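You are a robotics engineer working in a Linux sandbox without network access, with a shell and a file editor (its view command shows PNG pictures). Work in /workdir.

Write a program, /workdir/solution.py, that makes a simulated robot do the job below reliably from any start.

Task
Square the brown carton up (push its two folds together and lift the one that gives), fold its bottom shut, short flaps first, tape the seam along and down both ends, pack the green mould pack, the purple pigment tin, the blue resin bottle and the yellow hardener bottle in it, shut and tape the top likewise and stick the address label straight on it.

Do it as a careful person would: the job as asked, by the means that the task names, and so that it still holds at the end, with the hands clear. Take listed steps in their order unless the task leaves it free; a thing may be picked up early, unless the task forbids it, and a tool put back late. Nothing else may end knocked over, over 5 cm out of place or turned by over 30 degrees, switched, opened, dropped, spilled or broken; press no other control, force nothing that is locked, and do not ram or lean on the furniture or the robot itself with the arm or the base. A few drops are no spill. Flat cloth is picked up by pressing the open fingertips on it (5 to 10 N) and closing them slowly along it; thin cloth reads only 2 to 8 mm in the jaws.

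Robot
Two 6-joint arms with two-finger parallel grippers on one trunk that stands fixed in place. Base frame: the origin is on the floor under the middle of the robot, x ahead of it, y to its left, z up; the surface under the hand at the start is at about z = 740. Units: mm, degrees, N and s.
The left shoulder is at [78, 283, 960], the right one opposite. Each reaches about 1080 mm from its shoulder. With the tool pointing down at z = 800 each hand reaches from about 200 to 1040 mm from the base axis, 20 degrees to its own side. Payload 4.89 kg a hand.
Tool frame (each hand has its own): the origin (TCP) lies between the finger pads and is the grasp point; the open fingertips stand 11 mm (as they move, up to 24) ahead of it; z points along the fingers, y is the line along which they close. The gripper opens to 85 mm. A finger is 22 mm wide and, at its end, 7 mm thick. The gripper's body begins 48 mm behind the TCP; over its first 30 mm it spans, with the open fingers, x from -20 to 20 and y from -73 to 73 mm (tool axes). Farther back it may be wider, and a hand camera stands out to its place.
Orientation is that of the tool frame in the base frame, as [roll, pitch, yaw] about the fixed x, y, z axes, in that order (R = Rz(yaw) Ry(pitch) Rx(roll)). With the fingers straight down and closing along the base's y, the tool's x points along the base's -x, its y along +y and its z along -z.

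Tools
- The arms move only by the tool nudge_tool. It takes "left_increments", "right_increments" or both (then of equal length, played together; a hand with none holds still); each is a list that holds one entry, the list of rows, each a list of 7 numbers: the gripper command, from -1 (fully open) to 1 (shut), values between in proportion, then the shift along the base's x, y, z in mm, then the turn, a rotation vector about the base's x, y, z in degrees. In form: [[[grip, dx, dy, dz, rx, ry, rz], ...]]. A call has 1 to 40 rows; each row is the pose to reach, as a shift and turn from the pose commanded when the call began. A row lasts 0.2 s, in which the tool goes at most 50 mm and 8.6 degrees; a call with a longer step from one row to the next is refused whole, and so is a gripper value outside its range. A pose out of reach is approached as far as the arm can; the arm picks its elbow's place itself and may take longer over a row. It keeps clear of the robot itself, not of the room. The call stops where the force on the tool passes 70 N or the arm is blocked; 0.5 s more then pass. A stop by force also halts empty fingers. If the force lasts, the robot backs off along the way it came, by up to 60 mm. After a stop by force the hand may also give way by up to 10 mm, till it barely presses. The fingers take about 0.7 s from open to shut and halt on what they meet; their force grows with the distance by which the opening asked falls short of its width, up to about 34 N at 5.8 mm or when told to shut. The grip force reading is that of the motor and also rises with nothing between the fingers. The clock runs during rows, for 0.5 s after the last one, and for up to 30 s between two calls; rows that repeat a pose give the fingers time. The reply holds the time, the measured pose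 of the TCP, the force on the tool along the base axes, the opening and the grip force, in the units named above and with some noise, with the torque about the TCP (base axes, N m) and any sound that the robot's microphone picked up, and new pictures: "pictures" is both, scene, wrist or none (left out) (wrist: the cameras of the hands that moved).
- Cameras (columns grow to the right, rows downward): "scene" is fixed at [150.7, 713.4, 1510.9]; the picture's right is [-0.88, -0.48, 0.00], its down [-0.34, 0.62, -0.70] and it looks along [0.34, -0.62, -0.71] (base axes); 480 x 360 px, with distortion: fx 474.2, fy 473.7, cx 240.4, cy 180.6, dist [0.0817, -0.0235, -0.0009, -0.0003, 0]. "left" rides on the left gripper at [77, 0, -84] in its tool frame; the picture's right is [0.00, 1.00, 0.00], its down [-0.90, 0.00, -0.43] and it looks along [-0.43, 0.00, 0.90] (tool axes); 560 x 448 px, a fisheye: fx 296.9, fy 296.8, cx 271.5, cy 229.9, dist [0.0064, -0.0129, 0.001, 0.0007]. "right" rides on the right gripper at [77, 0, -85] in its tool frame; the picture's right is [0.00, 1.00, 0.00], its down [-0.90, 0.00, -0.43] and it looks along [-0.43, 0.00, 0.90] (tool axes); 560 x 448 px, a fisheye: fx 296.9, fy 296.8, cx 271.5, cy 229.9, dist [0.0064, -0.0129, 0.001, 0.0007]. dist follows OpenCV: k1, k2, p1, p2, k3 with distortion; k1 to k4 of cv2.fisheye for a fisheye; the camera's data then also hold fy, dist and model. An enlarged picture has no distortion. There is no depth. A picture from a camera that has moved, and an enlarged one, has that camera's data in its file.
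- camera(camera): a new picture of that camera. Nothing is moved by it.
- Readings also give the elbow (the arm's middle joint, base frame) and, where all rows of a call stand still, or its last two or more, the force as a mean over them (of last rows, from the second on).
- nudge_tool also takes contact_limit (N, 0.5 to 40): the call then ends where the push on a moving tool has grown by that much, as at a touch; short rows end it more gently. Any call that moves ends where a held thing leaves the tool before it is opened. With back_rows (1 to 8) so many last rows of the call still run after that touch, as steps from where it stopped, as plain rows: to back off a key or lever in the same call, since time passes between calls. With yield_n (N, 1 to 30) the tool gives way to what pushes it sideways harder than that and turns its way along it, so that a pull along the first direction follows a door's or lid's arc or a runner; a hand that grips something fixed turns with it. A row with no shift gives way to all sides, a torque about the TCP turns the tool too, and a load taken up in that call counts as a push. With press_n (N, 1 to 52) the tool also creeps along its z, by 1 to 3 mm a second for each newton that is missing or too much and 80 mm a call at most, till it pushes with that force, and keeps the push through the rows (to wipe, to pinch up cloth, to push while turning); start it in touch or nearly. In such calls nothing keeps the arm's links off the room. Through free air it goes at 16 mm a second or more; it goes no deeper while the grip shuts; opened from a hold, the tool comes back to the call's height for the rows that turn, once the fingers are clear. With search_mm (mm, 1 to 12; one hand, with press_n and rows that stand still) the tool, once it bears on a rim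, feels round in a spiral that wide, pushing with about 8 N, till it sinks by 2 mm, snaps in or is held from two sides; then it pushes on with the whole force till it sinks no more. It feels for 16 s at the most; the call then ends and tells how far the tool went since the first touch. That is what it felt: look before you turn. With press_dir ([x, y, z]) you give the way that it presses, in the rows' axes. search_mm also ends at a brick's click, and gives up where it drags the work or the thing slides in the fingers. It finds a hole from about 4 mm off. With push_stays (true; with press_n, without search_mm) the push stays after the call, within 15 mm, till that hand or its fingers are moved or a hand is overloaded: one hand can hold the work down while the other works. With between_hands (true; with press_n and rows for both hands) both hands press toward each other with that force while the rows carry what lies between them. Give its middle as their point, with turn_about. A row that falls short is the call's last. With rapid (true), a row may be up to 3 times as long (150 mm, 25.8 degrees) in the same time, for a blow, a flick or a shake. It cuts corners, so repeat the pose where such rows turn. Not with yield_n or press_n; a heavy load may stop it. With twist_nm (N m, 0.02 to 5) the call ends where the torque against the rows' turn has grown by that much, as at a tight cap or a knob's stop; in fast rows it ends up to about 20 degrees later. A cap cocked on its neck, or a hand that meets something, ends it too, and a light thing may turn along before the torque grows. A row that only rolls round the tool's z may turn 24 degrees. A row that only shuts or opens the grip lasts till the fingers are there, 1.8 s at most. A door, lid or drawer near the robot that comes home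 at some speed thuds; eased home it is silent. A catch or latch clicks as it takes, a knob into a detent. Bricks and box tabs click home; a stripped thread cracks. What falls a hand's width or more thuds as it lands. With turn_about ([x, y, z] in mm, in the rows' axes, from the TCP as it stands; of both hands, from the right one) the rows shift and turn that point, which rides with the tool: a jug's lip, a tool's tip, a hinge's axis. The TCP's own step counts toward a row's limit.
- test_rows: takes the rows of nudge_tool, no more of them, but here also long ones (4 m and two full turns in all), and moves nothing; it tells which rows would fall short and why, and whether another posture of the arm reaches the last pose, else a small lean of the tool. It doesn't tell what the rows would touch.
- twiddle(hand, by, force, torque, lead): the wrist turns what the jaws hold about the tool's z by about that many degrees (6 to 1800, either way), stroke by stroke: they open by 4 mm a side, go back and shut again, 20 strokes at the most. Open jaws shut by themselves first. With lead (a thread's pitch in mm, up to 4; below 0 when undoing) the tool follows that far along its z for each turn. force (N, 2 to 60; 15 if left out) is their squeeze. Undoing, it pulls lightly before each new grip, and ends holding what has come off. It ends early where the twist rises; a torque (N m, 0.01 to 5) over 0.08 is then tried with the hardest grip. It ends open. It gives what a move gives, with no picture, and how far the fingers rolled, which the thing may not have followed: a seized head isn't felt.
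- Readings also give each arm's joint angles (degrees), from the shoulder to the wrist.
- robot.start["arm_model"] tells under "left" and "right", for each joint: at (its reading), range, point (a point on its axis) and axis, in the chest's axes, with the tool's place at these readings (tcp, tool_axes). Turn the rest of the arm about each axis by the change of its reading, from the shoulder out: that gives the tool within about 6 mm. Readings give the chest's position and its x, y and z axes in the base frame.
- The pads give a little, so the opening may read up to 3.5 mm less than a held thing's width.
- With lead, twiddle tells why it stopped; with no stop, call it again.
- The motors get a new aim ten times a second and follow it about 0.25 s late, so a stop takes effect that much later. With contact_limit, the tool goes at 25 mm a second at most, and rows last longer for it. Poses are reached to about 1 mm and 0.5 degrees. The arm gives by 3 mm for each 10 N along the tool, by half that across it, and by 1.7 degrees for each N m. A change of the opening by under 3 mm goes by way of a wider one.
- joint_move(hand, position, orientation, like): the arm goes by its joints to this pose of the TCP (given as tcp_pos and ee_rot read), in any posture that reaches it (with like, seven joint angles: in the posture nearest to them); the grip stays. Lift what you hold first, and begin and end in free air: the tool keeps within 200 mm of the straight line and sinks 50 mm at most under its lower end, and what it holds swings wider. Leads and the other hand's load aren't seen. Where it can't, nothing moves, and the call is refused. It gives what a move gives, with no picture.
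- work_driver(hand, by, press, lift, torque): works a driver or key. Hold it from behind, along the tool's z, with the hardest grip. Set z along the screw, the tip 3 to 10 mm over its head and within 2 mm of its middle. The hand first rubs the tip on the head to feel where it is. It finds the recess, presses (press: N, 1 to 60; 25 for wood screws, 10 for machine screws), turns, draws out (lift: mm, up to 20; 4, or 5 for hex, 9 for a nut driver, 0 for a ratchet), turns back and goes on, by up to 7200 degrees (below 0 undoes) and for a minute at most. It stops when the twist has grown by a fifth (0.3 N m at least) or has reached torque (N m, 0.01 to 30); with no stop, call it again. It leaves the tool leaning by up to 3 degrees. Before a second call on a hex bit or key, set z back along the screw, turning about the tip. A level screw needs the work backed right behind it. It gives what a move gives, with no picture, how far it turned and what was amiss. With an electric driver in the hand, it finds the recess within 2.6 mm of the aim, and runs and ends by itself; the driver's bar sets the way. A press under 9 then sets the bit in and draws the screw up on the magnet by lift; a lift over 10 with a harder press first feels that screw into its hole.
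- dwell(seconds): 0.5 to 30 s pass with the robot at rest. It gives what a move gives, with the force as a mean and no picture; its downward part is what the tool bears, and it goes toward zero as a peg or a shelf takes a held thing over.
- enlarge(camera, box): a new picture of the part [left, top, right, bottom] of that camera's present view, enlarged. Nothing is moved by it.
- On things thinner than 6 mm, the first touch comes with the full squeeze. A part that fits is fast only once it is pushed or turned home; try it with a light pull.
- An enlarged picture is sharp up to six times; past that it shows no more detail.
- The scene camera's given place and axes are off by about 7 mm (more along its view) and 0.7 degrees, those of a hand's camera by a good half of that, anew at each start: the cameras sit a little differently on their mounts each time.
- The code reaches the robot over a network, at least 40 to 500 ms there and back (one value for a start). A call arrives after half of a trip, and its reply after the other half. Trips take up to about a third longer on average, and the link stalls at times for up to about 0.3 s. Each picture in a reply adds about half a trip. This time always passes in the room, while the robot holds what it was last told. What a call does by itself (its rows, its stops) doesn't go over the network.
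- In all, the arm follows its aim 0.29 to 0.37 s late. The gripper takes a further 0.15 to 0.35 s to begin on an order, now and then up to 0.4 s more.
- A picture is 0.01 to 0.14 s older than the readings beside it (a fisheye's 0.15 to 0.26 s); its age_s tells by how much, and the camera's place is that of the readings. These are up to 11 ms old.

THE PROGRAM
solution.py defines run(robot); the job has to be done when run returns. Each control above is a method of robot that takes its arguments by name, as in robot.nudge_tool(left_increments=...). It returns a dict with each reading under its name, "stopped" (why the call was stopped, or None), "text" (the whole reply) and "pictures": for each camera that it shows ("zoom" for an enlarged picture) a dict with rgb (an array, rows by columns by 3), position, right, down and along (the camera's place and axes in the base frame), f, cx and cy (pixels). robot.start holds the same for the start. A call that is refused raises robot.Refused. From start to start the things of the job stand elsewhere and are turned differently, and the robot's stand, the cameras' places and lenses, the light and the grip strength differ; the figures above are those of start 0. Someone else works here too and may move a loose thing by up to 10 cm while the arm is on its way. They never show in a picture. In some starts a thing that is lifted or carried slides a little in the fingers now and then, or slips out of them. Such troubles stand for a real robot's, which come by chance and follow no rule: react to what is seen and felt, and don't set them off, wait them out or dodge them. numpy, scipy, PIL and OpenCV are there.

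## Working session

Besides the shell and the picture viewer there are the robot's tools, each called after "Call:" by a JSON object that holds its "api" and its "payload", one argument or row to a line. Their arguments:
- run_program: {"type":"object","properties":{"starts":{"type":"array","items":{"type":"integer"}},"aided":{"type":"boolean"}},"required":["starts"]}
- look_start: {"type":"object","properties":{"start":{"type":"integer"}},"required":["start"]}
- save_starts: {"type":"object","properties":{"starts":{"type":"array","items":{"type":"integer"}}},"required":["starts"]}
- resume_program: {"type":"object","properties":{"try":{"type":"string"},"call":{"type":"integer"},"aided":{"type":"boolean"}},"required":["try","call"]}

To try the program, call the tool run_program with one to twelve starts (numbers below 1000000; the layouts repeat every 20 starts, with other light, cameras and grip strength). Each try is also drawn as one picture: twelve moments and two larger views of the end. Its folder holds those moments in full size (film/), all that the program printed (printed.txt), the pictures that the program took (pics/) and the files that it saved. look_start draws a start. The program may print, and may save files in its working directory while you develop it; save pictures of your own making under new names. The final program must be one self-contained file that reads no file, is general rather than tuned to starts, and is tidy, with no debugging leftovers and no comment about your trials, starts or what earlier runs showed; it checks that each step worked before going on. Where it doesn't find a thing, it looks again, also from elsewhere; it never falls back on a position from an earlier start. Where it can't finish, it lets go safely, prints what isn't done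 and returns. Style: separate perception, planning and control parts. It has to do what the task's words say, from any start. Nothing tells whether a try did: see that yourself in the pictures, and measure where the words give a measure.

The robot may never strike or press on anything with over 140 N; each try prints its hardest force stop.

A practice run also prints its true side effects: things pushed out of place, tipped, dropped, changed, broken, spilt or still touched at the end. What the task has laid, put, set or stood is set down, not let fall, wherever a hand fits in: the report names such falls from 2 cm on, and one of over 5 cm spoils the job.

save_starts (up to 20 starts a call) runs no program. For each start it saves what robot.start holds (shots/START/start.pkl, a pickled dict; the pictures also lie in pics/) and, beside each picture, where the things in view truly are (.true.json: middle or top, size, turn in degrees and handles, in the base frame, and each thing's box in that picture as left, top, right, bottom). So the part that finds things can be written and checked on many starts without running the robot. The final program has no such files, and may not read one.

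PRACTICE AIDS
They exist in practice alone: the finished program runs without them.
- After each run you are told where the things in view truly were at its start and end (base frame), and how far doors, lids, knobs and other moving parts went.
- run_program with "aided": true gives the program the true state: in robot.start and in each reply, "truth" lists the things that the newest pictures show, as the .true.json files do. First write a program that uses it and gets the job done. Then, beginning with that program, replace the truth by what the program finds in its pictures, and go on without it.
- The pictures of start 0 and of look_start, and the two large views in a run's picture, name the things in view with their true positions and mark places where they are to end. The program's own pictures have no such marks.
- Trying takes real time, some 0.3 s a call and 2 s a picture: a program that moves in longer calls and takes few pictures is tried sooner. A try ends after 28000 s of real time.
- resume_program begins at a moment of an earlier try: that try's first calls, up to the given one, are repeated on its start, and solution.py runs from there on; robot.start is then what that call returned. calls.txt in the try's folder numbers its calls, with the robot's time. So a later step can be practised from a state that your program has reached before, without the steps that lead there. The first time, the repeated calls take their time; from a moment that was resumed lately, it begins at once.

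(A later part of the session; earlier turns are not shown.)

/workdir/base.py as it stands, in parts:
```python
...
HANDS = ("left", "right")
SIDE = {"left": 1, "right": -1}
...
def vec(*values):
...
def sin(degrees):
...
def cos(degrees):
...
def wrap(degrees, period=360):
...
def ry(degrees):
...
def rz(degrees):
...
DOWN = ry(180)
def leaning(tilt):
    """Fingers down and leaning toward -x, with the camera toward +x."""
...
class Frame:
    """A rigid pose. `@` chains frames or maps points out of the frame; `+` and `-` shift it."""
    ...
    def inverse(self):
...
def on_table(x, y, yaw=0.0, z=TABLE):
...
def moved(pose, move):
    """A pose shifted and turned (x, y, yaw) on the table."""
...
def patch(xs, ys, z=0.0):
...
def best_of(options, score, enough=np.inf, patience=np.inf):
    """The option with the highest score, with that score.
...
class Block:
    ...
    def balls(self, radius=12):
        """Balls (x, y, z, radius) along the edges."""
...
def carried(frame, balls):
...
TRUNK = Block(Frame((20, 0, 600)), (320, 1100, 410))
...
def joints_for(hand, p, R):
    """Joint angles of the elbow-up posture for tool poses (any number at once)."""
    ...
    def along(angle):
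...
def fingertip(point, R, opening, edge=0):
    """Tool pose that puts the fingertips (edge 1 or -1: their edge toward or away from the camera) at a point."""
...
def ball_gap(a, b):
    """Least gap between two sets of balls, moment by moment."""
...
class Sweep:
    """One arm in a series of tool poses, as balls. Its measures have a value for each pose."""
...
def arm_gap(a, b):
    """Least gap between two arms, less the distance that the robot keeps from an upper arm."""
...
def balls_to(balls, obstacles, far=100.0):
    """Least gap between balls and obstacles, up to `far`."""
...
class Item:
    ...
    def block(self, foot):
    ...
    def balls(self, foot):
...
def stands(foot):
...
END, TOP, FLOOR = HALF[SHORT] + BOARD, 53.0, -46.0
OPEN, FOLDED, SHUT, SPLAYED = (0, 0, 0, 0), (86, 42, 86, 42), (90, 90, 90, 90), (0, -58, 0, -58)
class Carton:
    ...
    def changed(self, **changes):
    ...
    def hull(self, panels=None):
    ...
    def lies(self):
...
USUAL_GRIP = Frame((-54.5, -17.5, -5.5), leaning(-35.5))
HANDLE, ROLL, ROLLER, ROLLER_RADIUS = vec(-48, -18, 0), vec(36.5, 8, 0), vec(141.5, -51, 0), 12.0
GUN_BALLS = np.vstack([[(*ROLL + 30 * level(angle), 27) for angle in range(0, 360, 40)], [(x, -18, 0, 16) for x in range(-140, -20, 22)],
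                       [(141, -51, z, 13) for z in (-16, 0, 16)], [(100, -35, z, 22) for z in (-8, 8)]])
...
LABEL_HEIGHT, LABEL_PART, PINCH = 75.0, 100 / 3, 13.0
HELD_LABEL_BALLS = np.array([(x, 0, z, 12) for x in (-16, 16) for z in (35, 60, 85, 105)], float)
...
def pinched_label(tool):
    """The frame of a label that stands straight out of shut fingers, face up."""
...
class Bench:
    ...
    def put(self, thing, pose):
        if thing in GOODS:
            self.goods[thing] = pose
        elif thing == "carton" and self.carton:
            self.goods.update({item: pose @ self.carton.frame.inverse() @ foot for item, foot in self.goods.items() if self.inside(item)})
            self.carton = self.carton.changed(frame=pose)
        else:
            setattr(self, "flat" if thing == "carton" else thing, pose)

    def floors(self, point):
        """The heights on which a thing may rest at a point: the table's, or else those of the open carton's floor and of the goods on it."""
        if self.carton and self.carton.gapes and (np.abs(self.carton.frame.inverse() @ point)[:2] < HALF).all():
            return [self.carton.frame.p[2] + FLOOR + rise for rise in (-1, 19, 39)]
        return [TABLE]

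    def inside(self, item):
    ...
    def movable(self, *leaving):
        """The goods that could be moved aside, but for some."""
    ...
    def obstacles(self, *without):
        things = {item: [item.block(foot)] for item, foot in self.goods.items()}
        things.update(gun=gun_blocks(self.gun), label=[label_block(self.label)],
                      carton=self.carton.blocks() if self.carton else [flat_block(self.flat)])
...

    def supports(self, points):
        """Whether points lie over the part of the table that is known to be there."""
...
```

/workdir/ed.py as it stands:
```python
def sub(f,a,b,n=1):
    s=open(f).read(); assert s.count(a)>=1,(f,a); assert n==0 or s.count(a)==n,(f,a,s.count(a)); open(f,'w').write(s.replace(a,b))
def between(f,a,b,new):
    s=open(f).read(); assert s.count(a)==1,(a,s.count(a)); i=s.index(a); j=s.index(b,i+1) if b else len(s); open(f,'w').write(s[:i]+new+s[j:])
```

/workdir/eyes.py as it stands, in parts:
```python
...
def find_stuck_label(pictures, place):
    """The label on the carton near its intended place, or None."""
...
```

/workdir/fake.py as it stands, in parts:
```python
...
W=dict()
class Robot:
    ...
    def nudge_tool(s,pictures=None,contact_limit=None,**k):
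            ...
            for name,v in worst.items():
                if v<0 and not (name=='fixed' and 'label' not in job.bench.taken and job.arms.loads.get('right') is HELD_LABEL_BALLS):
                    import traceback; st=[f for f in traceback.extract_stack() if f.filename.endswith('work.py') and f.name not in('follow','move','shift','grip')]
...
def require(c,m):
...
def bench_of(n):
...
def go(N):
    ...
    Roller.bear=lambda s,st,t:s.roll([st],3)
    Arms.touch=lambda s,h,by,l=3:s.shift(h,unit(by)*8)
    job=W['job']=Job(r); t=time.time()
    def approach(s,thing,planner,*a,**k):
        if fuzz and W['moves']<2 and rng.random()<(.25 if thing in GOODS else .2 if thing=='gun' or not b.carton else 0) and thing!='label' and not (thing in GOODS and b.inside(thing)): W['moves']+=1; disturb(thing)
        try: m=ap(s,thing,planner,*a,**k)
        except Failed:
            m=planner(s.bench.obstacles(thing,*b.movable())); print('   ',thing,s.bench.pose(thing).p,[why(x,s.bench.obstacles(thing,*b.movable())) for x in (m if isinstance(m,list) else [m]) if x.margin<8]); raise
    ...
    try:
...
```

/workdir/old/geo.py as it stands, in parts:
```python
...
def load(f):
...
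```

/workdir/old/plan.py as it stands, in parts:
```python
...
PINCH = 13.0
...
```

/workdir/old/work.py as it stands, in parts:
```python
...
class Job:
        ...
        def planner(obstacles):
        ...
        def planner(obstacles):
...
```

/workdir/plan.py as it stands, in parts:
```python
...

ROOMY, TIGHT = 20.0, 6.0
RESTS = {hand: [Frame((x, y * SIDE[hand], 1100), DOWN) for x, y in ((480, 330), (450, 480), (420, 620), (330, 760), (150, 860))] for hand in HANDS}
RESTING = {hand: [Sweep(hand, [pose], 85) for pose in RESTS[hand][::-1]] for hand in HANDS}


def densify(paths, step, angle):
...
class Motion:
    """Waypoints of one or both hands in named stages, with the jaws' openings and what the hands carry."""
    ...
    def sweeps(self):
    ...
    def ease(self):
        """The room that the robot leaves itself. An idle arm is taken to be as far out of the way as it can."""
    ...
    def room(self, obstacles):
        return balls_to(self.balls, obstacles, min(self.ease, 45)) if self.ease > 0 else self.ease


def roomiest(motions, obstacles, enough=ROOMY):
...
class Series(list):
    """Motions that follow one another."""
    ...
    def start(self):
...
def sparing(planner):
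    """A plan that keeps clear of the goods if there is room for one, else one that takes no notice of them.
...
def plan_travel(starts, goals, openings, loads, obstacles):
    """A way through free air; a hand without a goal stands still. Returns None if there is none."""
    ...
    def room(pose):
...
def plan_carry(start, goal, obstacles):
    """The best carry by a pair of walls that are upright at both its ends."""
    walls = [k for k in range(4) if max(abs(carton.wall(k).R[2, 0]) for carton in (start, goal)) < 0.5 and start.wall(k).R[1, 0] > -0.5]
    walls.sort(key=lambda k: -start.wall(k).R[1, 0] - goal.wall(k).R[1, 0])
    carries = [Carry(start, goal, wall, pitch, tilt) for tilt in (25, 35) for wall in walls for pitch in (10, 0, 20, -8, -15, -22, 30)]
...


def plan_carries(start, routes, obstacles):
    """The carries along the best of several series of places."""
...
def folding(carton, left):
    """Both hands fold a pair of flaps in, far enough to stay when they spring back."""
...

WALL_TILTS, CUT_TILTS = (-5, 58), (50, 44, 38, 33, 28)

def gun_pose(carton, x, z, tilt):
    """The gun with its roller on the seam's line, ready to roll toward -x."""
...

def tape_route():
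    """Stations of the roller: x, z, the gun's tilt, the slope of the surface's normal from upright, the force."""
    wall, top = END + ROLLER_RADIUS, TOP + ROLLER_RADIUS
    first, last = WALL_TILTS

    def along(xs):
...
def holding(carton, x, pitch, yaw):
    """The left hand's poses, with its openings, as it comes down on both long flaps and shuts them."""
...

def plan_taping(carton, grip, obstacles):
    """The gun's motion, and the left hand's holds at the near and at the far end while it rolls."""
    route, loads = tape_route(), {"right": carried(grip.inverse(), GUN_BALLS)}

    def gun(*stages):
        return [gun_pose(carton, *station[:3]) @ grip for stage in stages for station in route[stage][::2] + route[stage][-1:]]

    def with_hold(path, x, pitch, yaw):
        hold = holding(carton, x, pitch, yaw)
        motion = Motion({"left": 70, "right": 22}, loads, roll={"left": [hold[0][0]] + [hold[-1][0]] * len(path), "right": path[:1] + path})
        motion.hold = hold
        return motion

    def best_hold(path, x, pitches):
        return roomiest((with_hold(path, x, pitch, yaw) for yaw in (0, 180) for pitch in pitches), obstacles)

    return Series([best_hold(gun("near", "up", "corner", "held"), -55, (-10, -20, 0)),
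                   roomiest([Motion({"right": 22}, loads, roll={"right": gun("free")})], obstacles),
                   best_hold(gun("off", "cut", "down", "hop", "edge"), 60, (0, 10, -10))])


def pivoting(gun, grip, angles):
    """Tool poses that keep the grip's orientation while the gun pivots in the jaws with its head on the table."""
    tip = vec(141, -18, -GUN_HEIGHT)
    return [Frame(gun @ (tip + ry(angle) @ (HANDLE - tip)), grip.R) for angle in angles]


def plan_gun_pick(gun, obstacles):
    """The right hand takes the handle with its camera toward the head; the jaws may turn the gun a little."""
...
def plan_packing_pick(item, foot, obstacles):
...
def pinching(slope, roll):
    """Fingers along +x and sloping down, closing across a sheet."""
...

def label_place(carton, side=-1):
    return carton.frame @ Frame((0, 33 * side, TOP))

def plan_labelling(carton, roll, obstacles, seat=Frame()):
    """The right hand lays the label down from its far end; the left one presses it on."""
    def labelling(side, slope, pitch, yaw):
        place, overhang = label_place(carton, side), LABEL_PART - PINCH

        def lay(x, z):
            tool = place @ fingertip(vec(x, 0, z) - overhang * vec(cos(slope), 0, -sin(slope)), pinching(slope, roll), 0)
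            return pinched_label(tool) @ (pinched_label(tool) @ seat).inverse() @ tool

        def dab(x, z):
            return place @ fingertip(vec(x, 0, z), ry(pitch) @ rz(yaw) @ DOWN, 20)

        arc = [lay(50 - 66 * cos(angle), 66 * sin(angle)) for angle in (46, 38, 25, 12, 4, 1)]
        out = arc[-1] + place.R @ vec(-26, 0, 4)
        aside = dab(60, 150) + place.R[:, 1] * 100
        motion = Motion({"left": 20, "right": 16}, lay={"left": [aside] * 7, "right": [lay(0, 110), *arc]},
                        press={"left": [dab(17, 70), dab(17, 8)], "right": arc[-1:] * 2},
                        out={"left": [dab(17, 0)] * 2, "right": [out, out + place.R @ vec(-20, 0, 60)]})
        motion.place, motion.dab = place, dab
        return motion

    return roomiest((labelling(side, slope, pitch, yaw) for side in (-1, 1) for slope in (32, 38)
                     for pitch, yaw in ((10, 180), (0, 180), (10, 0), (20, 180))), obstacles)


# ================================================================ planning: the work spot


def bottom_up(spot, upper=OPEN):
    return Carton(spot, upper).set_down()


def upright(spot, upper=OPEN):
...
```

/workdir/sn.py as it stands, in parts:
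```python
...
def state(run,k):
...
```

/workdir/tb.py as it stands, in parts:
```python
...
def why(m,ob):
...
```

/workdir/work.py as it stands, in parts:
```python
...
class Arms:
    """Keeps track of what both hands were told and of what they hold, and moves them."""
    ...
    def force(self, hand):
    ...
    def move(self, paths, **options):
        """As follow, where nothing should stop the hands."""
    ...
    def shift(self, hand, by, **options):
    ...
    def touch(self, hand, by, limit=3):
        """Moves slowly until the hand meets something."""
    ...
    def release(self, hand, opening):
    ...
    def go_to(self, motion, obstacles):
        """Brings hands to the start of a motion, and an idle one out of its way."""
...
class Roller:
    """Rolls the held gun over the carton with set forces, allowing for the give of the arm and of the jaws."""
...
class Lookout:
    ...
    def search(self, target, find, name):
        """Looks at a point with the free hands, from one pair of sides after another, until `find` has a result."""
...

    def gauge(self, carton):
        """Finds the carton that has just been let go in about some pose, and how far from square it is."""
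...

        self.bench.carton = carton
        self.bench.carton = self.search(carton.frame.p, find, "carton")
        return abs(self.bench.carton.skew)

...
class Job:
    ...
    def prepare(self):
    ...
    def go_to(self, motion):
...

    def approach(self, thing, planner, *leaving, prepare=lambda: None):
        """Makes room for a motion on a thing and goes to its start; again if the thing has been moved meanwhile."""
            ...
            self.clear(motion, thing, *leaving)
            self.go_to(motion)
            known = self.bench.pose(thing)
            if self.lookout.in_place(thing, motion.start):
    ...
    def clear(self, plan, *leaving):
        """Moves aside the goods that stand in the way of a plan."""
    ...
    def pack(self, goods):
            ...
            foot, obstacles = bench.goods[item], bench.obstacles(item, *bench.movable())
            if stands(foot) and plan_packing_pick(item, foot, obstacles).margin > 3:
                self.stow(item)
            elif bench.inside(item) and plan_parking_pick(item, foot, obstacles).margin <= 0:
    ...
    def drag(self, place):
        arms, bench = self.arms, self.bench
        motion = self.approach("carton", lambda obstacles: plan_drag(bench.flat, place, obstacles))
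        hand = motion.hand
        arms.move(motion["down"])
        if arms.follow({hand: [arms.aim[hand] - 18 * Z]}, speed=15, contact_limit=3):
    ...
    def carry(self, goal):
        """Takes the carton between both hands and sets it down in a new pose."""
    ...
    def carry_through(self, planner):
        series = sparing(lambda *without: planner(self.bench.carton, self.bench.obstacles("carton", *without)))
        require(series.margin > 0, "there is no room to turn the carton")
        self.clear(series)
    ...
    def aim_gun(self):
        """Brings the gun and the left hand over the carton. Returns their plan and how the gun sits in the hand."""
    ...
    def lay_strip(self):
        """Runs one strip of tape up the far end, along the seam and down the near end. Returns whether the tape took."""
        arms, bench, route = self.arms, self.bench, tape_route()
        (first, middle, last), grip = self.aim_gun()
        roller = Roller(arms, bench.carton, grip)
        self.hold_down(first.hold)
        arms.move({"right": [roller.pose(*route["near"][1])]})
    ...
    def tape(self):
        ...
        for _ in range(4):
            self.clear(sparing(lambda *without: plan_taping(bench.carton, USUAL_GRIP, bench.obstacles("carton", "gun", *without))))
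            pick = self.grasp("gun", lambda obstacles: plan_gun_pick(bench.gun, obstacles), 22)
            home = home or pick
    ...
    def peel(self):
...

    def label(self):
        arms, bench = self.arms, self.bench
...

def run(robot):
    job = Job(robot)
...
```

```bash
cd /workdir && cat > t3.py <<'EOF'
import plan
from work import *
from tb import why
for last in (58,54):
  plan.WALL_TILTS=(-5,last)
  for g in (31,35.5,39.5):
    grip=Frame(USUAL_GRIP.p,leaning(-g))
    print('last',last,'grip',g,'top',[[round(m.ease) for m in plan_taping(upright(on_table(x,30),SPLAYED),grip,[])][::2] for x in (415,440,465,490,515,565)],'bottom',[[round(m.ease) for m in plan_taping(bottom_up(on_table(x,30)),grip,[])][::2] for x in (415,440,515)])
plan.WALL_TILTS=(-5,58)
for g in (31,35.5,39.5):
    m=plan_taping(upright(on_table(440,30),SPLAYED),Frame(USUAL_GRIP.p,leaning(-g)),[])[2]; s=m.sweeps['right']; k=s.ease().argmin(); print(g,why(m,[TRUNK]),k,s.q[k].round())
EOF
OMP_NUM_THREADS=1 python3 t3.py; python3 - <<'EOF'
import pickle
s=pickle.load(open('/workdir/shots/0/start.pkl','rb'))
print([ (j['range']) for j in s['arm_model']['right']['joints']] if 'joints' in s['arm_model']['right'] else s['arm_model']['right'])
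EOF
```

```text
last 58 grip 31 top [[68, -37], [68, -35], [68, -25], [68, -9], [68, 12], [68, 37]] bottom [[68, 28], [68, 32], [68, 38]]
last 58 grip 35.5 top [[66, 16], [66, 11], [66, 18], [66, 36], [66, 38], [66, 38]] bottom [[66, 38], [66, 38], [66, 38]]
last 58 grip 39.5 top [[64, 38], [64, 38], [64, 38], [64, 38], [64, 38], [64, 38]] bottom [[64, 38], [64, 38], [64, 38]]
last 54 grip 31 top [[68, -28], [68, -18], [68, 4], [68, 37], [68, 38], [68, 38]] bottom [[68, 28], [68, 31], [68, 38]]
last 54 grip 35.5 top [[66, 29], [66, 31], [66, 37], [66, 38], [66, 38], [66, 38]] bottom [[66, 38], [66, 38], [66, 38]]
last 54 grip 39.5 top [[64, 38], [64, 38], [64, 38], [64, 38], [64, 38], [64, 38]] bottom [[64, 38], [64, 38], [64, 38]]
31 l lim258(j0@0/24) self465 fore119 trunk60 table161 | r lim-17(j3@16/24) self-17 fore97 trunk17 table72 | mutual19 | ob 17 [ 320. 1100.  410.] ball [  55. -200.  868.   46.] 16 [ 54.  44. 153. 270.  81. -64.]
35.5 l lim258(j0@0/24) self465 fore119 trunk60 table161 | r lim12(j3@16/24) self6 fore85 trunk27 table82 | mutual19 | ob 27 [ 320. 1100.  410.] ball [  42. -194.  878.   46.] 16 [ 58.  40. 152. 265.  90. -63.]
39.5 l lim258(j0@0/24) self465 fore119 trunk60 table161 | r lim22(j2@0/24) self32 fore74 trunk35 table90 | mutual19 | ob 35 [ 320. 1100.  410.] ball [  31. -189.  886.   46.] 0 [ 57.  19. 154. 236.  87. -54.]
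{'at': [9.45, 8.08, 0.0, 93.29, 101.37, 90.0, 9.45], 'range': [[-170.0, 170.0], [-95.0, 112.0], [0.0, 0.0], [2.0, 164.0], [-66.0, 273.0], [-170.0, 170.0], [-175.0, 175.0]], 'point': [[60.0, -420.0, 0.0], [37.3, -283.9, 0.0], [37.3, -283.9, 0.0], [117.8, -403.3, 420.8], [496.8, -340.2, 343.5], [476.0, -214.9, 343.5], [574.6, -198.5, 243.5]], 'axis': [[0.0, 0.0, 1.0], [-0.1642, 0.9864, 0.0], [0.0, 0.0, 0.0], [-0.1642, 0.9864, 0.0], [0.1642, -0.9864, 0.0], [-0.9864, -0.1642, 0.0], [0.0, 0.0, -1.0]], 'slides': [False, False, False, False, False, False, False], 'tcp': [574.6, -198.5, 101.5], 'tool_axes': [[-1.0, 0.0, 0.0], [0.0, 1.0, 0.0], [0.0, 0.0, -1.0]]}
```

```bash
cd /workdir && cat > e1.py <<'EOF'
from ed import *
P='plan.py'; W='work.py'
sub(P,'WALL_TILTS, CUT_TILTS = (-5, 58), (50, 44, 38, 33, 28)','FAR_TILT, NEAR_TILTS, CUT_TILTS = -5, (58, 54), (50, 44, 38, 33, 28)')
sub(P,'''def tape_route():
    """Stations of the roller: x, z, the gun's tilt, the slope of the surface's normal from upright, the force."""
    wall, top = END + ROLLER_RADIUS, TOP + ROLLER_RADIUS
    first, last = WALL_TILTS
''','''def tape_route(first, last):
    """Stations of the roller: x, z, the gun's tilt, the slope of the surface's normal from upright, the force.

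    The gun's tilt goes from `first` at the far end to `last` at the near end."""
    wall, top = END + ROLLER_RADIUS, TOP + ROLLER_RADIUS
''')
between(P,'def plan_taping(carton, grip, obstacles):','def pivoting(','''def plan_taping(carton, grip, obstacles):
    """The gun's motion, and the left hand's holds at the near and at the far end while it rolls."""
    loads = {"right": carried(grip.inverse(), GUN_BALLS)}

    def gun(route, *stages):
        return [gun_pose(carton, *station[:3]) @ grip for stage in stages for station in route[stage][::2] + route[stage][-1:]]

    def with_hold(path, x, pitch, yaw):
        hold = holding(carton, x, pitch, yaw)
        motion = Motion({"left": 70, "right": 22}, loads, roll={"left": [hold[0][0]] + [hold[-1][0]] * len(path), "right": path[:1] + path})
        motion.hold = hold
        return motion

    def best_hold(path, x, pitches):
        return roomiest((with_hold(path, x, pitch, yaw) for yaw in (0, 180) for pitch in pitches), obstacles)

    def ending(tilt):
        route = tape_route(FAR_TILT, tilt)
        motion = best_hold(gun(route, "off", "cut", "down", "hop", "edge"), 60, (0, 10, -10))
        motion.route = route
        return motion

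    last = best_of(map(ending, NEAR_TILTS), lambda motion: motion.margin, 10)[0]
    return Series([best_hold(gun(last.route, "near", "up", "corner", "held"), -55, (-10, -20, 0)),
                   roomiest([Motion({"right": 22}, loads, roll={"right": gun(last.route, "free")})], obstacles), last])


''')
sub(W,'''        arms, bench, route = self.arms, self.bench, tape_route()
        (first, middle, last), grip = self.aim_gun()
        roller = Roller(arms, bench.carton, grip)
''','''        arms, bench = self.arms, self.bench
        (first, middle, last), grip = self.aim_gun()
        roller, route = Roller(arms, bench.carton, grip), last.route
''')
between(P,'def label_place(carton, side=-1):','def plan_labelling(','''DABS = [(10, 180), (0, 180), (10, 0), (20, 180)]  # pitch and yaw of the fingers that press the label on


def label_place(carton, side):
    return carton.frame @ Frame((0, 33 * side, TOP))


def dab(place, x, z, pitch, yaw):
    return place @ fingertip(vec(x, 0, z), ry(pitch) @ rz(yaw) @ DOWN, 20)


''')
between(P,'def plan_labelling(','# ================================================================ planning: the work spot','''def plan_labelling(carton, roll, obstacles, seat=Frame()):
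    """The right hand lays the label down from its far end; the left one holds it and the carton while the right lets go."""
    def labelling(side, slope, *lean):
        place, overhang = label_place(carton, side), LABEL_PART - PINCH

        def lay(x, z):
            tool = place @ fingertip(vec(x, 0, z) - overhang * vec(cos(slope), 0, -sin(slope)), pinching(slope, roll), 0)
            return pinched_label(tool) @ (pinched_label(tool) @ seat).inverse() @ tool

        arc = [lay(50 - 66 * cos(angle), 66 * sin(angle)) for angle in (46, 38, 25, 12, 4, 1)]
        out = [arc[-1] + place.R @ vec(x, 0, z) for x, z in ((-13, 2), (-26, 4), (-36, 30), (-46, 64))]
        aside = dab(place, 60, 150, *lean) + place.R[:, 1] * 100
        motion = Motion({"left": 20, "right": 16}, lay={"left": [aside] * 7, "right": [lay(0, 110), *arc]},
                        press={"left": [dab(place, 17, z, *lean) for z in (70, 8)], "right": arc[-1:] * 2},
                        out={"left": [dab(place, 17, 0, *lean)] * len(out), "right": out})
        motion.side = side
        return motion

    return roomiest((labelling(side, slope, *lean) for side in (-1, 1) for slope in (32, 38) for lean in DABS), obstacles)


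def plan_smoothing(carton, side, obstacles):
    """The left hand presses each part of the label on."""
    def smoothing(*lean):
        place = label_place(carton, side)
        return Motion({"left": 20}, above={"left": [dab(place, 0, 130, *lean)]},
                      dabs={"left": [dab(place, x * LABEL_PART, 8, *lean) for x in (1, 0, -1)]})

    return roomiest(itertools.starmap(smoothing, DABS), obstacles)


''')
between(W,'    def label(self):','def run(robot):','''    def lay_label(self):
        """Peels the label off and lays it on the carton. Returns on which side of the seam it lies."""
        arms = self.arms
        lay = self.hold_label_over_carton(self.peel())
        arms.move(lay["lay"], speed=40, hold=1)
        arms.move({"left": lay["press"]["left"]})
        arms.touch("left", -20 * Z, 6)
        arms.press("left", 11)
        arms.release("right", 16)
        for pose in lay["out"]["right"]:
            arms.move({"right": [pose]}, speed=30, hold=3)
        arms.shift("left", 40 * Z)
        return lay.side

    def label(self):
        arms, bench, side = self.arms, self.bench, self.lay_label()
        for pose in self.approach("carton", lambda obstacles: plan_smoothing(bench.carton, side, obstacles))["dabs"]["left"]:
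            arms.move({"left": [pose + 17 * Z, pose]})
            arms.touch("left", -20 * Z, 6)
            arms.shift("left", 25 * Z)
        arms.shift("left", 50 * Z)
        require(self.lookout.label_slant(side) < 8, "the label is crooked")


''')
sub(W,'''    def gauge(self, carton):''','''    def label_slant(self, side):
        """The angle between the seam and the label that is stuck beside it."""
        def find(pictures):
            frame = self.find("carton", pictures)
            if frame is None:
                return None
            label = find_stuck_label(pictures, label_place(self.bench.carton.changed(frame=frame), side))
            return label and abs(wrap(label.yaw - frame.yaw, 180))

        return self.search(self.bench.carton.frame.p, find, "label on the carton")

    def gauge(self, carton):''')
EOF
python3 e1.py; cat > t2.py <<'EOF'
import fake,work,plan,sys
from work import *
from tb import why
pt=work.plan_trip
def pt2(starts,goals,openings,loads,obstacles,together):
    try: return pt(starts,goals,openings,loads,obstacles,together)
    except Failed:
        print('starts',{h:(p.p,joints_for(h,p.p,p.R)) for h,p in starts.items()})
        print('goals',{h:(p.p,joints_for(h,p.p,p.R)) for h,p in goals.items()})
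        for name,poses in (('start',starts),('goal',{**starts,**goals})):
            m=Motion(openings,loads,way={h:[poses[h]] for h in HANDS}); print(name,m.ease,m.room(obstacles),why(m,obstacles))
        import pickle; pickle.dump((starts,goals,openings,loads,obstacles),open('v/trip.pkl','wb'))
        raise
work.plan_trip=pt2
for n in sys.argv[1:]: fake.go(int(n))
EOF
(OMP_NUM_THREADS=1 python3 t2.py 24 57 > v/o1.txt &  OMP_NUM_THREADS=1 python3 t2.py 54 53 > v/o2.txt; wait); cat v/o1.txt v/o2.txt
```

```text
24 440,-45,-30 465,30,-30 sim 818 calls 385 cpu 23 gr24 ye15 | ca10 | ca29 ca34 ca45 | ca26 ca45 | gu19 ca11 | ca27 ca27 | ca45 | gr14 | MOVED(pur [31. 21.]) pu23 | bl8 | ye45 | ca26 ca39 | gu22 ca11 | la40 ca14 !arms-0@lay_label:765 !arms-3@press:78 !arms-5@press:78 !arms-7@press:78 !arms-9@press:78 !arms-8@release:89 !arms-5@lay_label:769 ca45 |
57 465,30,0 465,30,0 sim 816 calls 390 cpu 8 ye33 | ca17 ca19 | ca27 ca36 | ca26 ca45 | gu39 ca38 | ca33 ca28 | ca45 | MOVED(gre [ 41. -17.]) ye19 gr10 SLIP(green up 408,-183) MOVED(gre [-70.  35.]) gr42 | pu11 | bl25 | ye23 | ca20 ca45 | gu45 ca16 | la39 ca17 !arms-0@press:78 !arms-1@press:78 ca45 |
starts {'left': (array([551.6, 101.7, 996.5]), array([ 19.7,  13.8,  96.1, 110. ,  90. ,  19.9])), 'right': (array([ 227.6,  104.5, 1091.2]), array([ 54.8,  -0.7, 137.1, 201.6,  82.6, -54.5]))}
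goals {'right': (array([436.4, 381.5, 959. ]), array([  62.8,   55.5,   41.8,  110.1,  115.1, -118. ]))}
start 111.76008135338304 41.62920123215872 l lim302(j0@0/1) self487 fore119 trunk60 table295 | r lim105(j2@0/1) self269 fore104 trunk60 table282 | mutual85 | ob 42 [197. 137. 167.] ball [343. 117. 929.  13.]
goal 32.89686744018187 32.89686744018187 l lim302(j0@0/1) self487 fore119 trunk60 table295 | r lim86(j0@0/1) self493 fore81 trunk60 table248 | mutual26 | ob 66 [  4. 186.  65.] ball [556. 128. 981.   6.]
54 490,105,0 490,80,0 sim 410 calls 188 cpu 24 MOVED(gre [  5. -42.]) gr10 MOVED(pur [-8. 31.]) pu20 bl36 SLIP(blue up 635,-179) bl25 !fixed-1@lower:95 !fixed-1@release:89 ye45 | ca22 | ca18 ca39 | ca19 ca45 | gu20 ca38 FAILED tape its bottom: there is no free way for the hands ['tape:716', 'return_gun:643', 'go_to:363', 'go_to:134', 'travel:126', 'pt2:6', 'plan_trip:142']
    carton [516.9 181.1 792.8] ['l lim42(j5@0/26) self466 fore123 trunk60 table120 | r lim138(j0@0/26) self493 fore105 trunk60 table120 | mutual-0 | ob 107 [ 14. 424. 330.] ball [755. 228. 981.  21.]']
53 540,130,15 515,180,15 sim 626 calls 300 cpu 36 MOVED(gre [ 67. -51.]) gr26 pu20 SLIP(purple up 495,-91) pu26 bl23 ye45 | ca23 ca26 | ca20 ca27 | ca24 ca45 | gu17 ca14 | ca12 ca13 | ca45 | gr11 | pu22 | MOVED(blu [34. 27.]) bl23 | ye12 SLIP(yellow lies 575,192 in) | FAILED fold its top shut: there is no room for the hands at the carton ['shut:608', 'fold:594', 'approach:81', 'approach:370', 'require:55']
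```

```bash
cd /workdir && cat > t3.py <<'EOF'
from work import *
from tb import why
import pickle
starts,goals,openings,loads,obstacles=pickle.load(open('v/trip.pkl','rb'))
def leg(st,g):
    print('leg',{h:p.p for h,p in g.items()},plan_travel(st,g,openings,loads,obstacles) is not None)
    for rise,fall in ((0,0),(0,120),(140,140),(240,240)):
        for line in (straight_line,joint_line):
            P={h:[st[h],*line(h,st[h]+rise*Z,g[h]+fall*Z),g[h]] for h in g}
            m=Motion(openings,loads,way={h:P.get(h,[st[h]]*15) for h in HANDS}); print('  ',rise,fall,line.__name__,round(m.ease),round(m.room(obstacles)),why(m,obstacles))
for k in (2,4):
  print(plan_travel(starts,{'left':RESTS['left'][k]},openings,loads,obstacles) is not None)
leg({**starts,'left':RESTS['left'][4]},goals)
c=upright(on_table(517,181,15),SPLAYED)
for kind,left in ((0,0),(0,2),(1,1)):
    m=folding(c,left); print(kind,left,m.ease,why(m,[TRUNK]))
    g=ball_gap(*[s.balls for s in m.sweeps.values()]); print(g.round())
EOF
OMP_NUM_THREADS=1 python3 t3.py
```

```text
True
True
leg {'right': array([436.4, 381.5, 959. ])} False
   0 0 straight_line -58 -58 l lim208(j1@0/15) self468 fore112 trunk60 table398 | r lim86(j0@13/15) self269 fore81 trunk60 table248 | mutual19 | ob -11 [  4. 186.  65.] ball [439. 166. 910.  13.]
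   0 0 joint_line -58 -58 l lim208(j1@0/18) self468 fore112 trunk60 table398 | r lim86(j0@16/18) self269 fore81 trunk60 table248 | mutual19 | ob 6 [  4. 186.  65.] ball [400. 146. 928.  13.]
   0 120 straight_line -76 -76 l lim208(j1@0/17) self468 fore112 trunk60 table398 | r lim51(j2@13/17) self269 fore81 trunk60 table248 | mutual10 | ob 16 [  4. 186.  65.] ball [390. 139. 936.  13.]
   0 120 joint_line -74 -74 l lim208(j1@0/21) self468 fore112 trunk60 table398 | r lim51(j2@17/21) self269 fore81 trunk60 table248 | mutual11 | ob 17 [197. 137. 167.] ball [386. 143. 936.  13.]
   140 140 straight_line -102 -102 l lim208(j1@0/21) self468 fore112 trunk60 table398 | r lim17(j2@16/21) self269 fore81 trunk60 table248 | mutual-3 | ob 42 [197. 137. 167.] ball [343. 117. 929.  13.]
   140 140 joint_line -102 -102 l lim208(j1@0/25) self468 fore112 trunk60 table398 | r lim17(j2@20/25) self269 fore81 trunk60 table248 | mutual-3 | ob 42 [197. 137. 167.] ball [343. 117. 929.  13.]
   240 240 straight_line -122 -122 l lim208(j1@0/25) self468 fore112 trunk60 table398 | r lim-60(j2@17/25) self269 fore81 trunk60 table248 | mutual-13 | ob 42 [197. 137. 167.] ball [343. 117. 929.  13.]
   240 240 joint_line -122 -122 l lim208(j1@0/28) self468 fore112 trunk60 table398 | r lim-60(j2@21/28) self269 fore81 trunk60 table248 | mutual-13 | ob 42 [197. 137. 167.] ball [343. 117. 929.  13.]
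0 0 9.66891724380028 l lim56(j5@0/26) self463 fore124 trunk60 table120 | r lim143(j0@0/26) self489 fore106 trunk60 table120 | mutual5 | ob 103 [ 320. 1100.  410.] ball [ 49. 282. 960.  52.]
[ 86. 100. 103. 115. 128. 114.  87.  65.  45.  29.  18.  14.   7.   5.  11.  19.  32.  16.   7.   7.  16.  29.  46.  73. 100. 121.]
0 2 -120.0 l lim118(j2@2/26) self268 fore104 trunk60 table120 | r lim-60(j2@0/26) self490 fore124 trunk60 table120 | mutual7 | ob 103 [ 320. 1100.  410.] ball [ -3. 297. 960.  52.]
[104.  98.  92.  98. 108. 114.  87.  65.  45.  29.  20.  16.   9.   7.  13.  21.  34.  18.   9.   9.  18.  29.  46.  73. 100. 113.]
1 1 68.9118779691703 l lim88(j2@3/28) self207 fore152 trunk60 table101 | r lim200(j4@1/28) self477 fore147 trunk60 table101 | mutual34 | ob 103 [ 320. 1100.  410.] ball [140. 307. 960.  52.]
[334. 307. 280. 254. 233. 216. 198. 178. 153. 126.  97.  71.  58.  47.  40.  38.  37.  34.  38.  39.  43.  54.  70.  91. 126. 161. 196. 231.]
```

```bash
cd /workdir && cat > t3.py <<'EOF'
from work import *
import fake
picks=[]
for n in range(20):
    b=fake.bench_of(n); m=plan_gun_pick(b.gun,[]); picks.append(m); 
print([tuple(m.gun.p[:2].round()) for m in picks])
def gaps(p): s=Sweep('left',[p],85); return np.array([arm_gap(m.sweeps['right'],s) for m in picks]),s.ease()[0],s.q[0]
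for p in RESTS['left']: g,e,q=gaps(p); print(p.p,g.round().astype(int),round(e),q.round())
res=[]
for x in range(100,760,60):
  for y in range(200,960,60):
    for z in (1050,1100,1180,1260):
        g,e,q=gaps(Frame((x,y,z),DOWN))
        if e>15: res.append((g.min(),np.sort(g)[3],x,y,z,e,q.round()))
res.sort(key=lambda r:-r[0])
for r in res[:14]: print(*[np.round(v) for v in r])
EOF
OMP_NUM_THREADS=1 python3 t3.py
```

```text
[(np.float64(464.0), np.float64(332.0)), (np.float64(537.0), np.float64(262.0)), (np.float64(539.0), np.float64(377.0)), (np.float64(503.0), np.float64(263.0)), (np.float64(445.0), np.float64(231.0)), (np.float64(590.0), np.float64(364.0)), (np.float64(388.0), np.float64(260.0)), (np.float64(381.0), np.float64(246.0)), (np.float64(459.0), np.float64(393.0)), (np.float64(411.0), np.float64(333.0)), (np.float64(471.0), np.float64(333.0)), (np.float64(468.0), np.float64(241.0)), (np.float64(420.0), np.float64(328.0)), (np.float64(557.0), np.float64(433.0)), (np.float64(502.0), np.float64(434.0)), (np.float64(544.0), np.float64(326.0)), (np.float64(526.0), np.float64(336.0)), (np.float64(501.0), np.float64(316.0)), (np.float64(596.0), np.float64(379.0)), (np.float64(438.0), np.float64(232.0))]
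[ 480.  330. 1100.] [ -4  -7 -42  24  72 -45  53  56  -6  39 -11  50  32 -22 -14 -19 -30 -12 -33  71] 60 [ -6. -11. 106.  95.  90.  -6.]
[ 450.  480. 1100.] [ 39 119   8 104  73  22  19  23  23   3  42 173   9  12  13  59 100  72  34  64] 52 [-29. -16. 110.  94.  90. -29.]
[ 420.  620. 1100.] [ 23 111  64  92  56  83  -4   2  -1 -15  26 152  -9  31 -23  86 116  57  95  47] 49 [-48. -14. 108.  94.  90. -48.]
[ 330.  760. 1100.] [ 17 108  53  86  50  70  -4   6  -8 -26  20 154 -20  16 -36  82 116  52  83  41] 51 [-70. -10. 106.  95.  90. -70.]
[ 150.  860. 1100.] [ 28 126  70 109  87  89  42  55  -2  -8  28 188  -3  28 -29  97 136  63 103  78] 60 [-96.  -8. 104.  96.  90. -96.]
99.0 105.0 100 260 1260 19.0 [ 22. -46.  97.  51.  90.  22.]
83.0 85.0 100 200 1260 60.0 [ 43. -37.  96.  59.  90.  43.]
51.0 57.0 100 200 1180 40.0 [ 43. -42. 110.  68.  90.  43.]
49.0 59.0 520 260 1260 52.0 [ 3. -1. 73. 73. 90.  3.]
47.0 59.0 160 260 1260 38.0 [ 13. -42.  97.  54.  90.  13.]
44.0 56.0 520 320 1260 56.0 [-4. -3. 76. 73. 90. -4.]
43.0 53.0 160 200 1260 60.0 [ 32. -35.  95.  61.  90.  32.]
43.0 56.0 520 200 1260 48.0 [10.  2. 70. 73. 90. 10.]
40.0 43.0 580 260 1180 60.0 [ 3.  5. 79. 84. 90.  3.]
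35.0 43.0 580 260 1260 41.0 [ 3.  7. 65. 72. 90.  3.]
34.0 44.0 580 200 1180 56.0 [ 9.  8. 76. 84. 90.  9.]
34.0 42.0 580 200 1260 36.0 [ 9. 10. 61. 72. 90.  9.]
32.0 42.0 580 320 1180 60.0 [-4.  3. 82. 84. 90. -4.]
30.0 36.0 580 320 1260 44.0 [-4.  5. 67. 72. 90. -4.]
```

```bash
cd /workdir && cat > e1.py <<'EOF'
from ed import *
P='plan.py'; W='work.py'; B='base.py'
sub(P,'FAR_TILT, NEAR_TILTS, CUT_TILTS = -5, (58, 54),','FAR_TILT, NEAR_TILTS, CUT_TILTS = -5, (58, 56, 54),')
sub(P,'lambda motion: motion.margin, 10)[0]\n    return Series([best_hold','lambda motion: motion.margin, 15)[0]\n    return Series([best_hold')
between(P,'ROOMY, TIGHT = 20.0, 6.0','RESTING = ','''ROOMY, TIGHT = 20.0, 6.0
SLACK = 5.0  # by how much the balls and blocks overstate the true shapes
RESTS = {hand: [Frame((x, y * SIDE[hand], z), DOWN) for x, y, z in ((480, 330, 1100), (450, 480, 1100), (420, 620, 1100), (520, 260, 1250),
                                                                    (330, 760, 1100), (150, 860, 1100))] for hand in HANDS}
''')
sub(P,'if self.ease > 0 else self.ease','if self.ease > -SLACK else self.ease')
sub(P,'''    walls = [k for k in range(4) if max(abs(carton.wall(k).R[2, 0]) for carton in (start, goal)) < 0.5 and start.wall(k).R[1, 0] > -0.5]
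''','''    walls = [k for k in range(0, 4, 2 if start.gapes else 1)
             if max(abs(carton.wall(k).R[2, 0]) for carton in (start, goal)) < 0.5 and start.wall(k).R[1, 0] > -0.5]
''')
sub(P,'''def plan_carries(start, routes, obstacles):''','''def plan_shift(bench, room_there):
    """The nearest place to which the carton can be carried and at which `room_there` gives a good margin, or None."""
    start, obstacles = bench.carton, bench.obstacles("carton")

    def room(goal):
        if not bench.supports(goal.frame @ patch((-90, 90), (-60, 60))) or balls_to(goal.hull().balls(), obstacles) < 5:
            return -np.inf
        bench.put_carton(goal)
        margin = room_there()
        bench.put_carton(start)
        return min(margin, plan_carry(start, goal, obstacles).margin) if margin > 0 else margin

    moves = sorted(itertools.product(range(-120, 121, 20), range(-120, 121, 20), (0,)), key=lambda move: np.hypot(*move[:2]))
    goal, margin = best_of((start.changed(frame=moved(start.frame, move)) for move in moves[1:]), room, 14, 60)
    return goal if margin > 2 else None


def plan_carries(start, routes, obstacles):''')
between(B,'''        elif thing == "carton" and self.carton:
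            self.goods.update''','''    def floors(self''','''        elif thing == "carton" and self.carton:
            self.put_carton(self.carton.changed(frame=pose))
        else:
            setattr(self, "flat" if thing == "carton" else thing, pose)

    def put_carton(self, carton):
        """Notes the carton's new state. The goods in it go along."""
        self.goods.update({item: carton.frame @ self.carton.frame.inverse() @ foot for item, foot in self.goods.items() if self.inside(item)})
        self.carton = carton

''')
sub(B,'''        things = {item: [item.block(foot)] for item, foot in self.goods.items()}
''','''        things = {item: [item.block(foot)] for item, foot in self.goods.items() if not ("carton" in without and self.inside(item))}
''')
sub(W,'''        self.bench.carton = carton
        self.bench.carton = self.search(carton.frame.p, find, "carton")
''','''        self.bench.put_carton(carton)
        self.bench.put_carton(self.search(carton.frame.p, find, "carton"))
''')
between(W,'    def approach(self, thing, planner','            self.go_to(motion)\n            known','''    def make_room(self, thing, planner, *leaving):
        """Plans a motion on a thing. Empty hands first move the carton and the goods that leave no room for it."""
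        bench, empty = self.bench, not self.arms.loads

        def plan():
            return sparing(lambda *without: planner(bench.obstacles(thing, *(bench.movable(*leaving) if without and empty else ()))))

        motion = plan()
        goal = plan_shift(bench, lambda: plan().margin) if motion.margin <= 0 and empty and bench.carton else None
        if goal:
            self.carry(goal)
            motion = plan()
        require(motion.margin > -SLACK, f"there is no room for the hands at the {thing}")
        if empty:
            self.clear(motion, thing, *leaving)
        return motion

    def approach(self, thing, planner, *leaving, prepare=lambda: None):
        """Makes room for a motion on a thing and goes to its start; again if the thing has been moved meanwhile."""
        for _ in range(4):
            prepare()
            motion = self.make_room(thing, planner, *leaving)
''')
sub(W,'''            self.clear(sparing(lambda *without: plan_taping(bench.carton, USUAL_GRIP, bench.obstacles("carton", "gun", *without))))
''','''            self.make_room("carton", lambda obstacles: plan_taping(bench.carton, USUAL_GRIP, obstacles))
''')
sub(W,'''        arms = self.arms
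        lay = self.hold_label_over_carton(self.peel())
''','''        arms = self.arms
        self.make_room("carton", lambda obstacles: plan_labelling(self.bench.carton, 90, obstacles))
        lay = self.hold_label_over_carton(self.peel())
''')
sub(W,'require(series.margin > 0, "there is no room to turn the carton")','require(series.margin > -SLACK, "there is no room to turn the carton")')
sub(W,'''            if stands(foot) and plan_packing_pick(item, foot, obstacles).margin > 3:
''','''            if stands(foot) and plan_packing_pick(item, foot, obstacles).margin > 3:
''')
sub('fake.py',"    job=W['job']=Job(r); t=time.time()\n","""    job=W['job']=Job(r); t=time.time()
    def shift(*a):
        g=plan_shift(*a); out.append('SHIFT%s'%(g and (g.frame.p-b.carton.frame.p)[:2].round())); return g
    work.plan_shift=shift
""")
sub('fake.py',"    Arms.touch=lambda","    Arms.press=lambda *a:None\n    Arms.touch=lambda")
sub('fake.py',"if v<0 and not (name=='fixed'","if v<0 and not (name=='arms' and job.arms.loads.get('right') is HELD_LABEL_BALLS) and not (name=='fixed'")
EOF
python3 e1.py; (OMP_NUM_THREADS=1 python3 t2.py 24 57 23 47 48 > v/o1.txt &  OMP_NUM_THREADS=1 python3 t2.py 54 53 52 55 > v/o2.txt; wait); cat v/o1.txt v/o2.txt
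```

```text
24 440,-20,-15 440,30,0 sim 825 calls 394 cpu 22 gr24 ye15 | ca10 | ca25 ca25 ca45 | ca26 ca45 | gu13 ca38 | ca36 ca27 | ca45 | gr14 | MOVED(pur [-26.  45.]) pu37 | bl8 | MOVED(yel [-25. -41.]) ye12 | ca26 ca45 | SHIFT[ 0. 20.] ca26 gu38 ca12 | la40 ca16 ca45 |
57 465,30,0 465,30,0 sim 809 calls 386 cpu 8 ye33 | ca17 ca19 | ca27 ca36 | ca26 ca45 | gu39 ca38 | ca33 ca28 | ca45 | MOVED(gre [ 41. -17.]) ye19 gr10 SLIP(green up 408,-183) MOVED(gre [-70.  35.]) gr42 | pu11 | bl25 | ye23 | ca20 ca45 | gu45 ca16 | la39 ca17 ca45 |
    carton [511.8 -74.4 856. ] ['r lim-21(j2@7/9) self-52 fore178 trunk60 table257 | ob 135 [100.  54.   6.] ball [537. -89. 921.  13.]', 'l lim236(j0@0/23) self491 fore119 trunk60 table225 | r lim-83(j2@15/23) self-202 fore179 trunk60 table190 | mutual19 | ob 113 [100.  54.   6.] ball [ 579. -109.  917.    6.]']
23 515,5,0 515,30,0 sim 244 calls 110 cpu 8 pu21 | ca30 ca21 | ca21 ca24 | ca23 ca45 | MOVED(gun [  7. -73.]) SHIFT[  0. -80.] ca24 gu21 FAILED tape its bottom: there is no room for the hands at the carton ['tape:730', 'lay_strip:687', 'aim_gun:677', 'approach:85', 'approach:386', 'make_room:377', 'require:55']
    blue resin bottle [ 622.8 -359.5  759. ] ['r lim98(j5@0/7) self490 fore91 trunk60 table64 | ob -10 [ 14. 424. 330.] ball [ 707. -371.  854.   19.]']
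47 465,30,0 440,30,0 sim 452 calls 213 cpu 22 gr21 | ca16 | ca16 ca24 | ca24 ca45 | gu22 ca27 | ca19 ca23 | ca45 | gr22 | pu41 | bl20 SLIP(blue lies 658,-341) SHIFTNone FAILED pack the blue resin bottle: there is no room for the hands at the blue resin bottle ['pack:512', 'park:464', 'grasp:74', 'grasp:401', 'approach:85', 'approach:386', 'make_room:377', 'require:55']
48 415,55,0 490,55,0 sim 973 calls 469 cpu 15 bl27 ye35 | ca10 | ca25 ca45 | ca26 ca45 | gu41 ca38 | ca45 ca15 | ca24 | gr31 | pu9 | bl20 SLIP(blue up 668,185) bl22 SLIP(blue lies 531,165) SHIFT[-60. -60.] ca13 ye22 bl32 bl21 bl45 | MOVED(yel [-45. -51.]) ye45 | ca26 ca45 | SHIFT[ 0. 40.] ca25 MOVED(gun [ 34. -25.]) gu45 ca38 | la24 ca8 ca45 |
54 490,105,0 490,80,0 sim 869 calls 410 cpu 24 MOVED(gre [  5. -42.]) gr10 MOVED(pur [-8. 31.]) pu20 bl36 SLIP(blue up 635,-179) bl25 !fixed-1@lower:95 !fixed-1@release:89 ye45 | ca22 | ca18 ca39 | ca19 ca45 | gu20 ca38 | ca34 ca16 | ca42 | gr22 | pu26 | bl21 | ye24 | ca26 ca45 | gu20 ca33 | la35 ca16 ca45 |
53 540,130,15 515,180,15 sim 923 calls 443 cpu 36 MOVED(gre [ 67. -51.]) gr26 pu20 SLIP(purple up 495,-91) pu26 bl23 ye45 | ca23 ca26 | ca20 ca27 | ca24 ca45 | gu17 ca14 | ca12 ca13 | ca45 | gr11 | pu22 | MOVED(blu [34. 27.]) bl23 | ye12 SLIP(yellow lies 575,192 in) | SHIFT[-20. -40.] ca23 ca15 ca45 | gu19 ca38 | SHIFT[ 0. 40.] ca43 la10 ca45 ca45 |
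    blue resin bottle [443.5 -43.7 740. ] ['r lim250(j0@0/6) self459 fore119 trunk60 table101 | ob -16 [41. 41. 32.] ball [447. -42. 781.  19.]']
52 515,30,0 515,30,0 sim 597 calls 286 cpu 18 gr27 SLIP(green up 329,164) MOVED(gre [26. 63.]) gr24 ye21 | ca32 ca20 | ca31 ca22 | ca26 ca45 | gu40 ca21 | ca25 ca20 | ca45 | gr36 | pu26 | bl13 SLIP(blue lies 347,67) bl38 MOVED(blu [39. 66.]) SHIFT[-20. -80.] ca7 FAILED pack the blue resin bottle: there is no room for the hands at the blue resin bottle ['pack:508', 'stow:476', 'grasp:74', 'grasp:401', 'approach:85', 'approach:386', 'make_room:377', 'require:55']
55 515,30,0 515,30,0 sim 821 calls 384 cpu 16 gr25 | ca6 ca16 | ca7 ca19 ca34 | ca25 ca45 | gu38 ca38 | ca15 ca21 | ca33 | gr16 | MOVED(pur [ 57. -48.]) SHIFT[20. 20.] ca18 pu14 | bl28 | ye45 | ca26 ca25 | gu45 ca38 | la38 ca24 ca45 |
```

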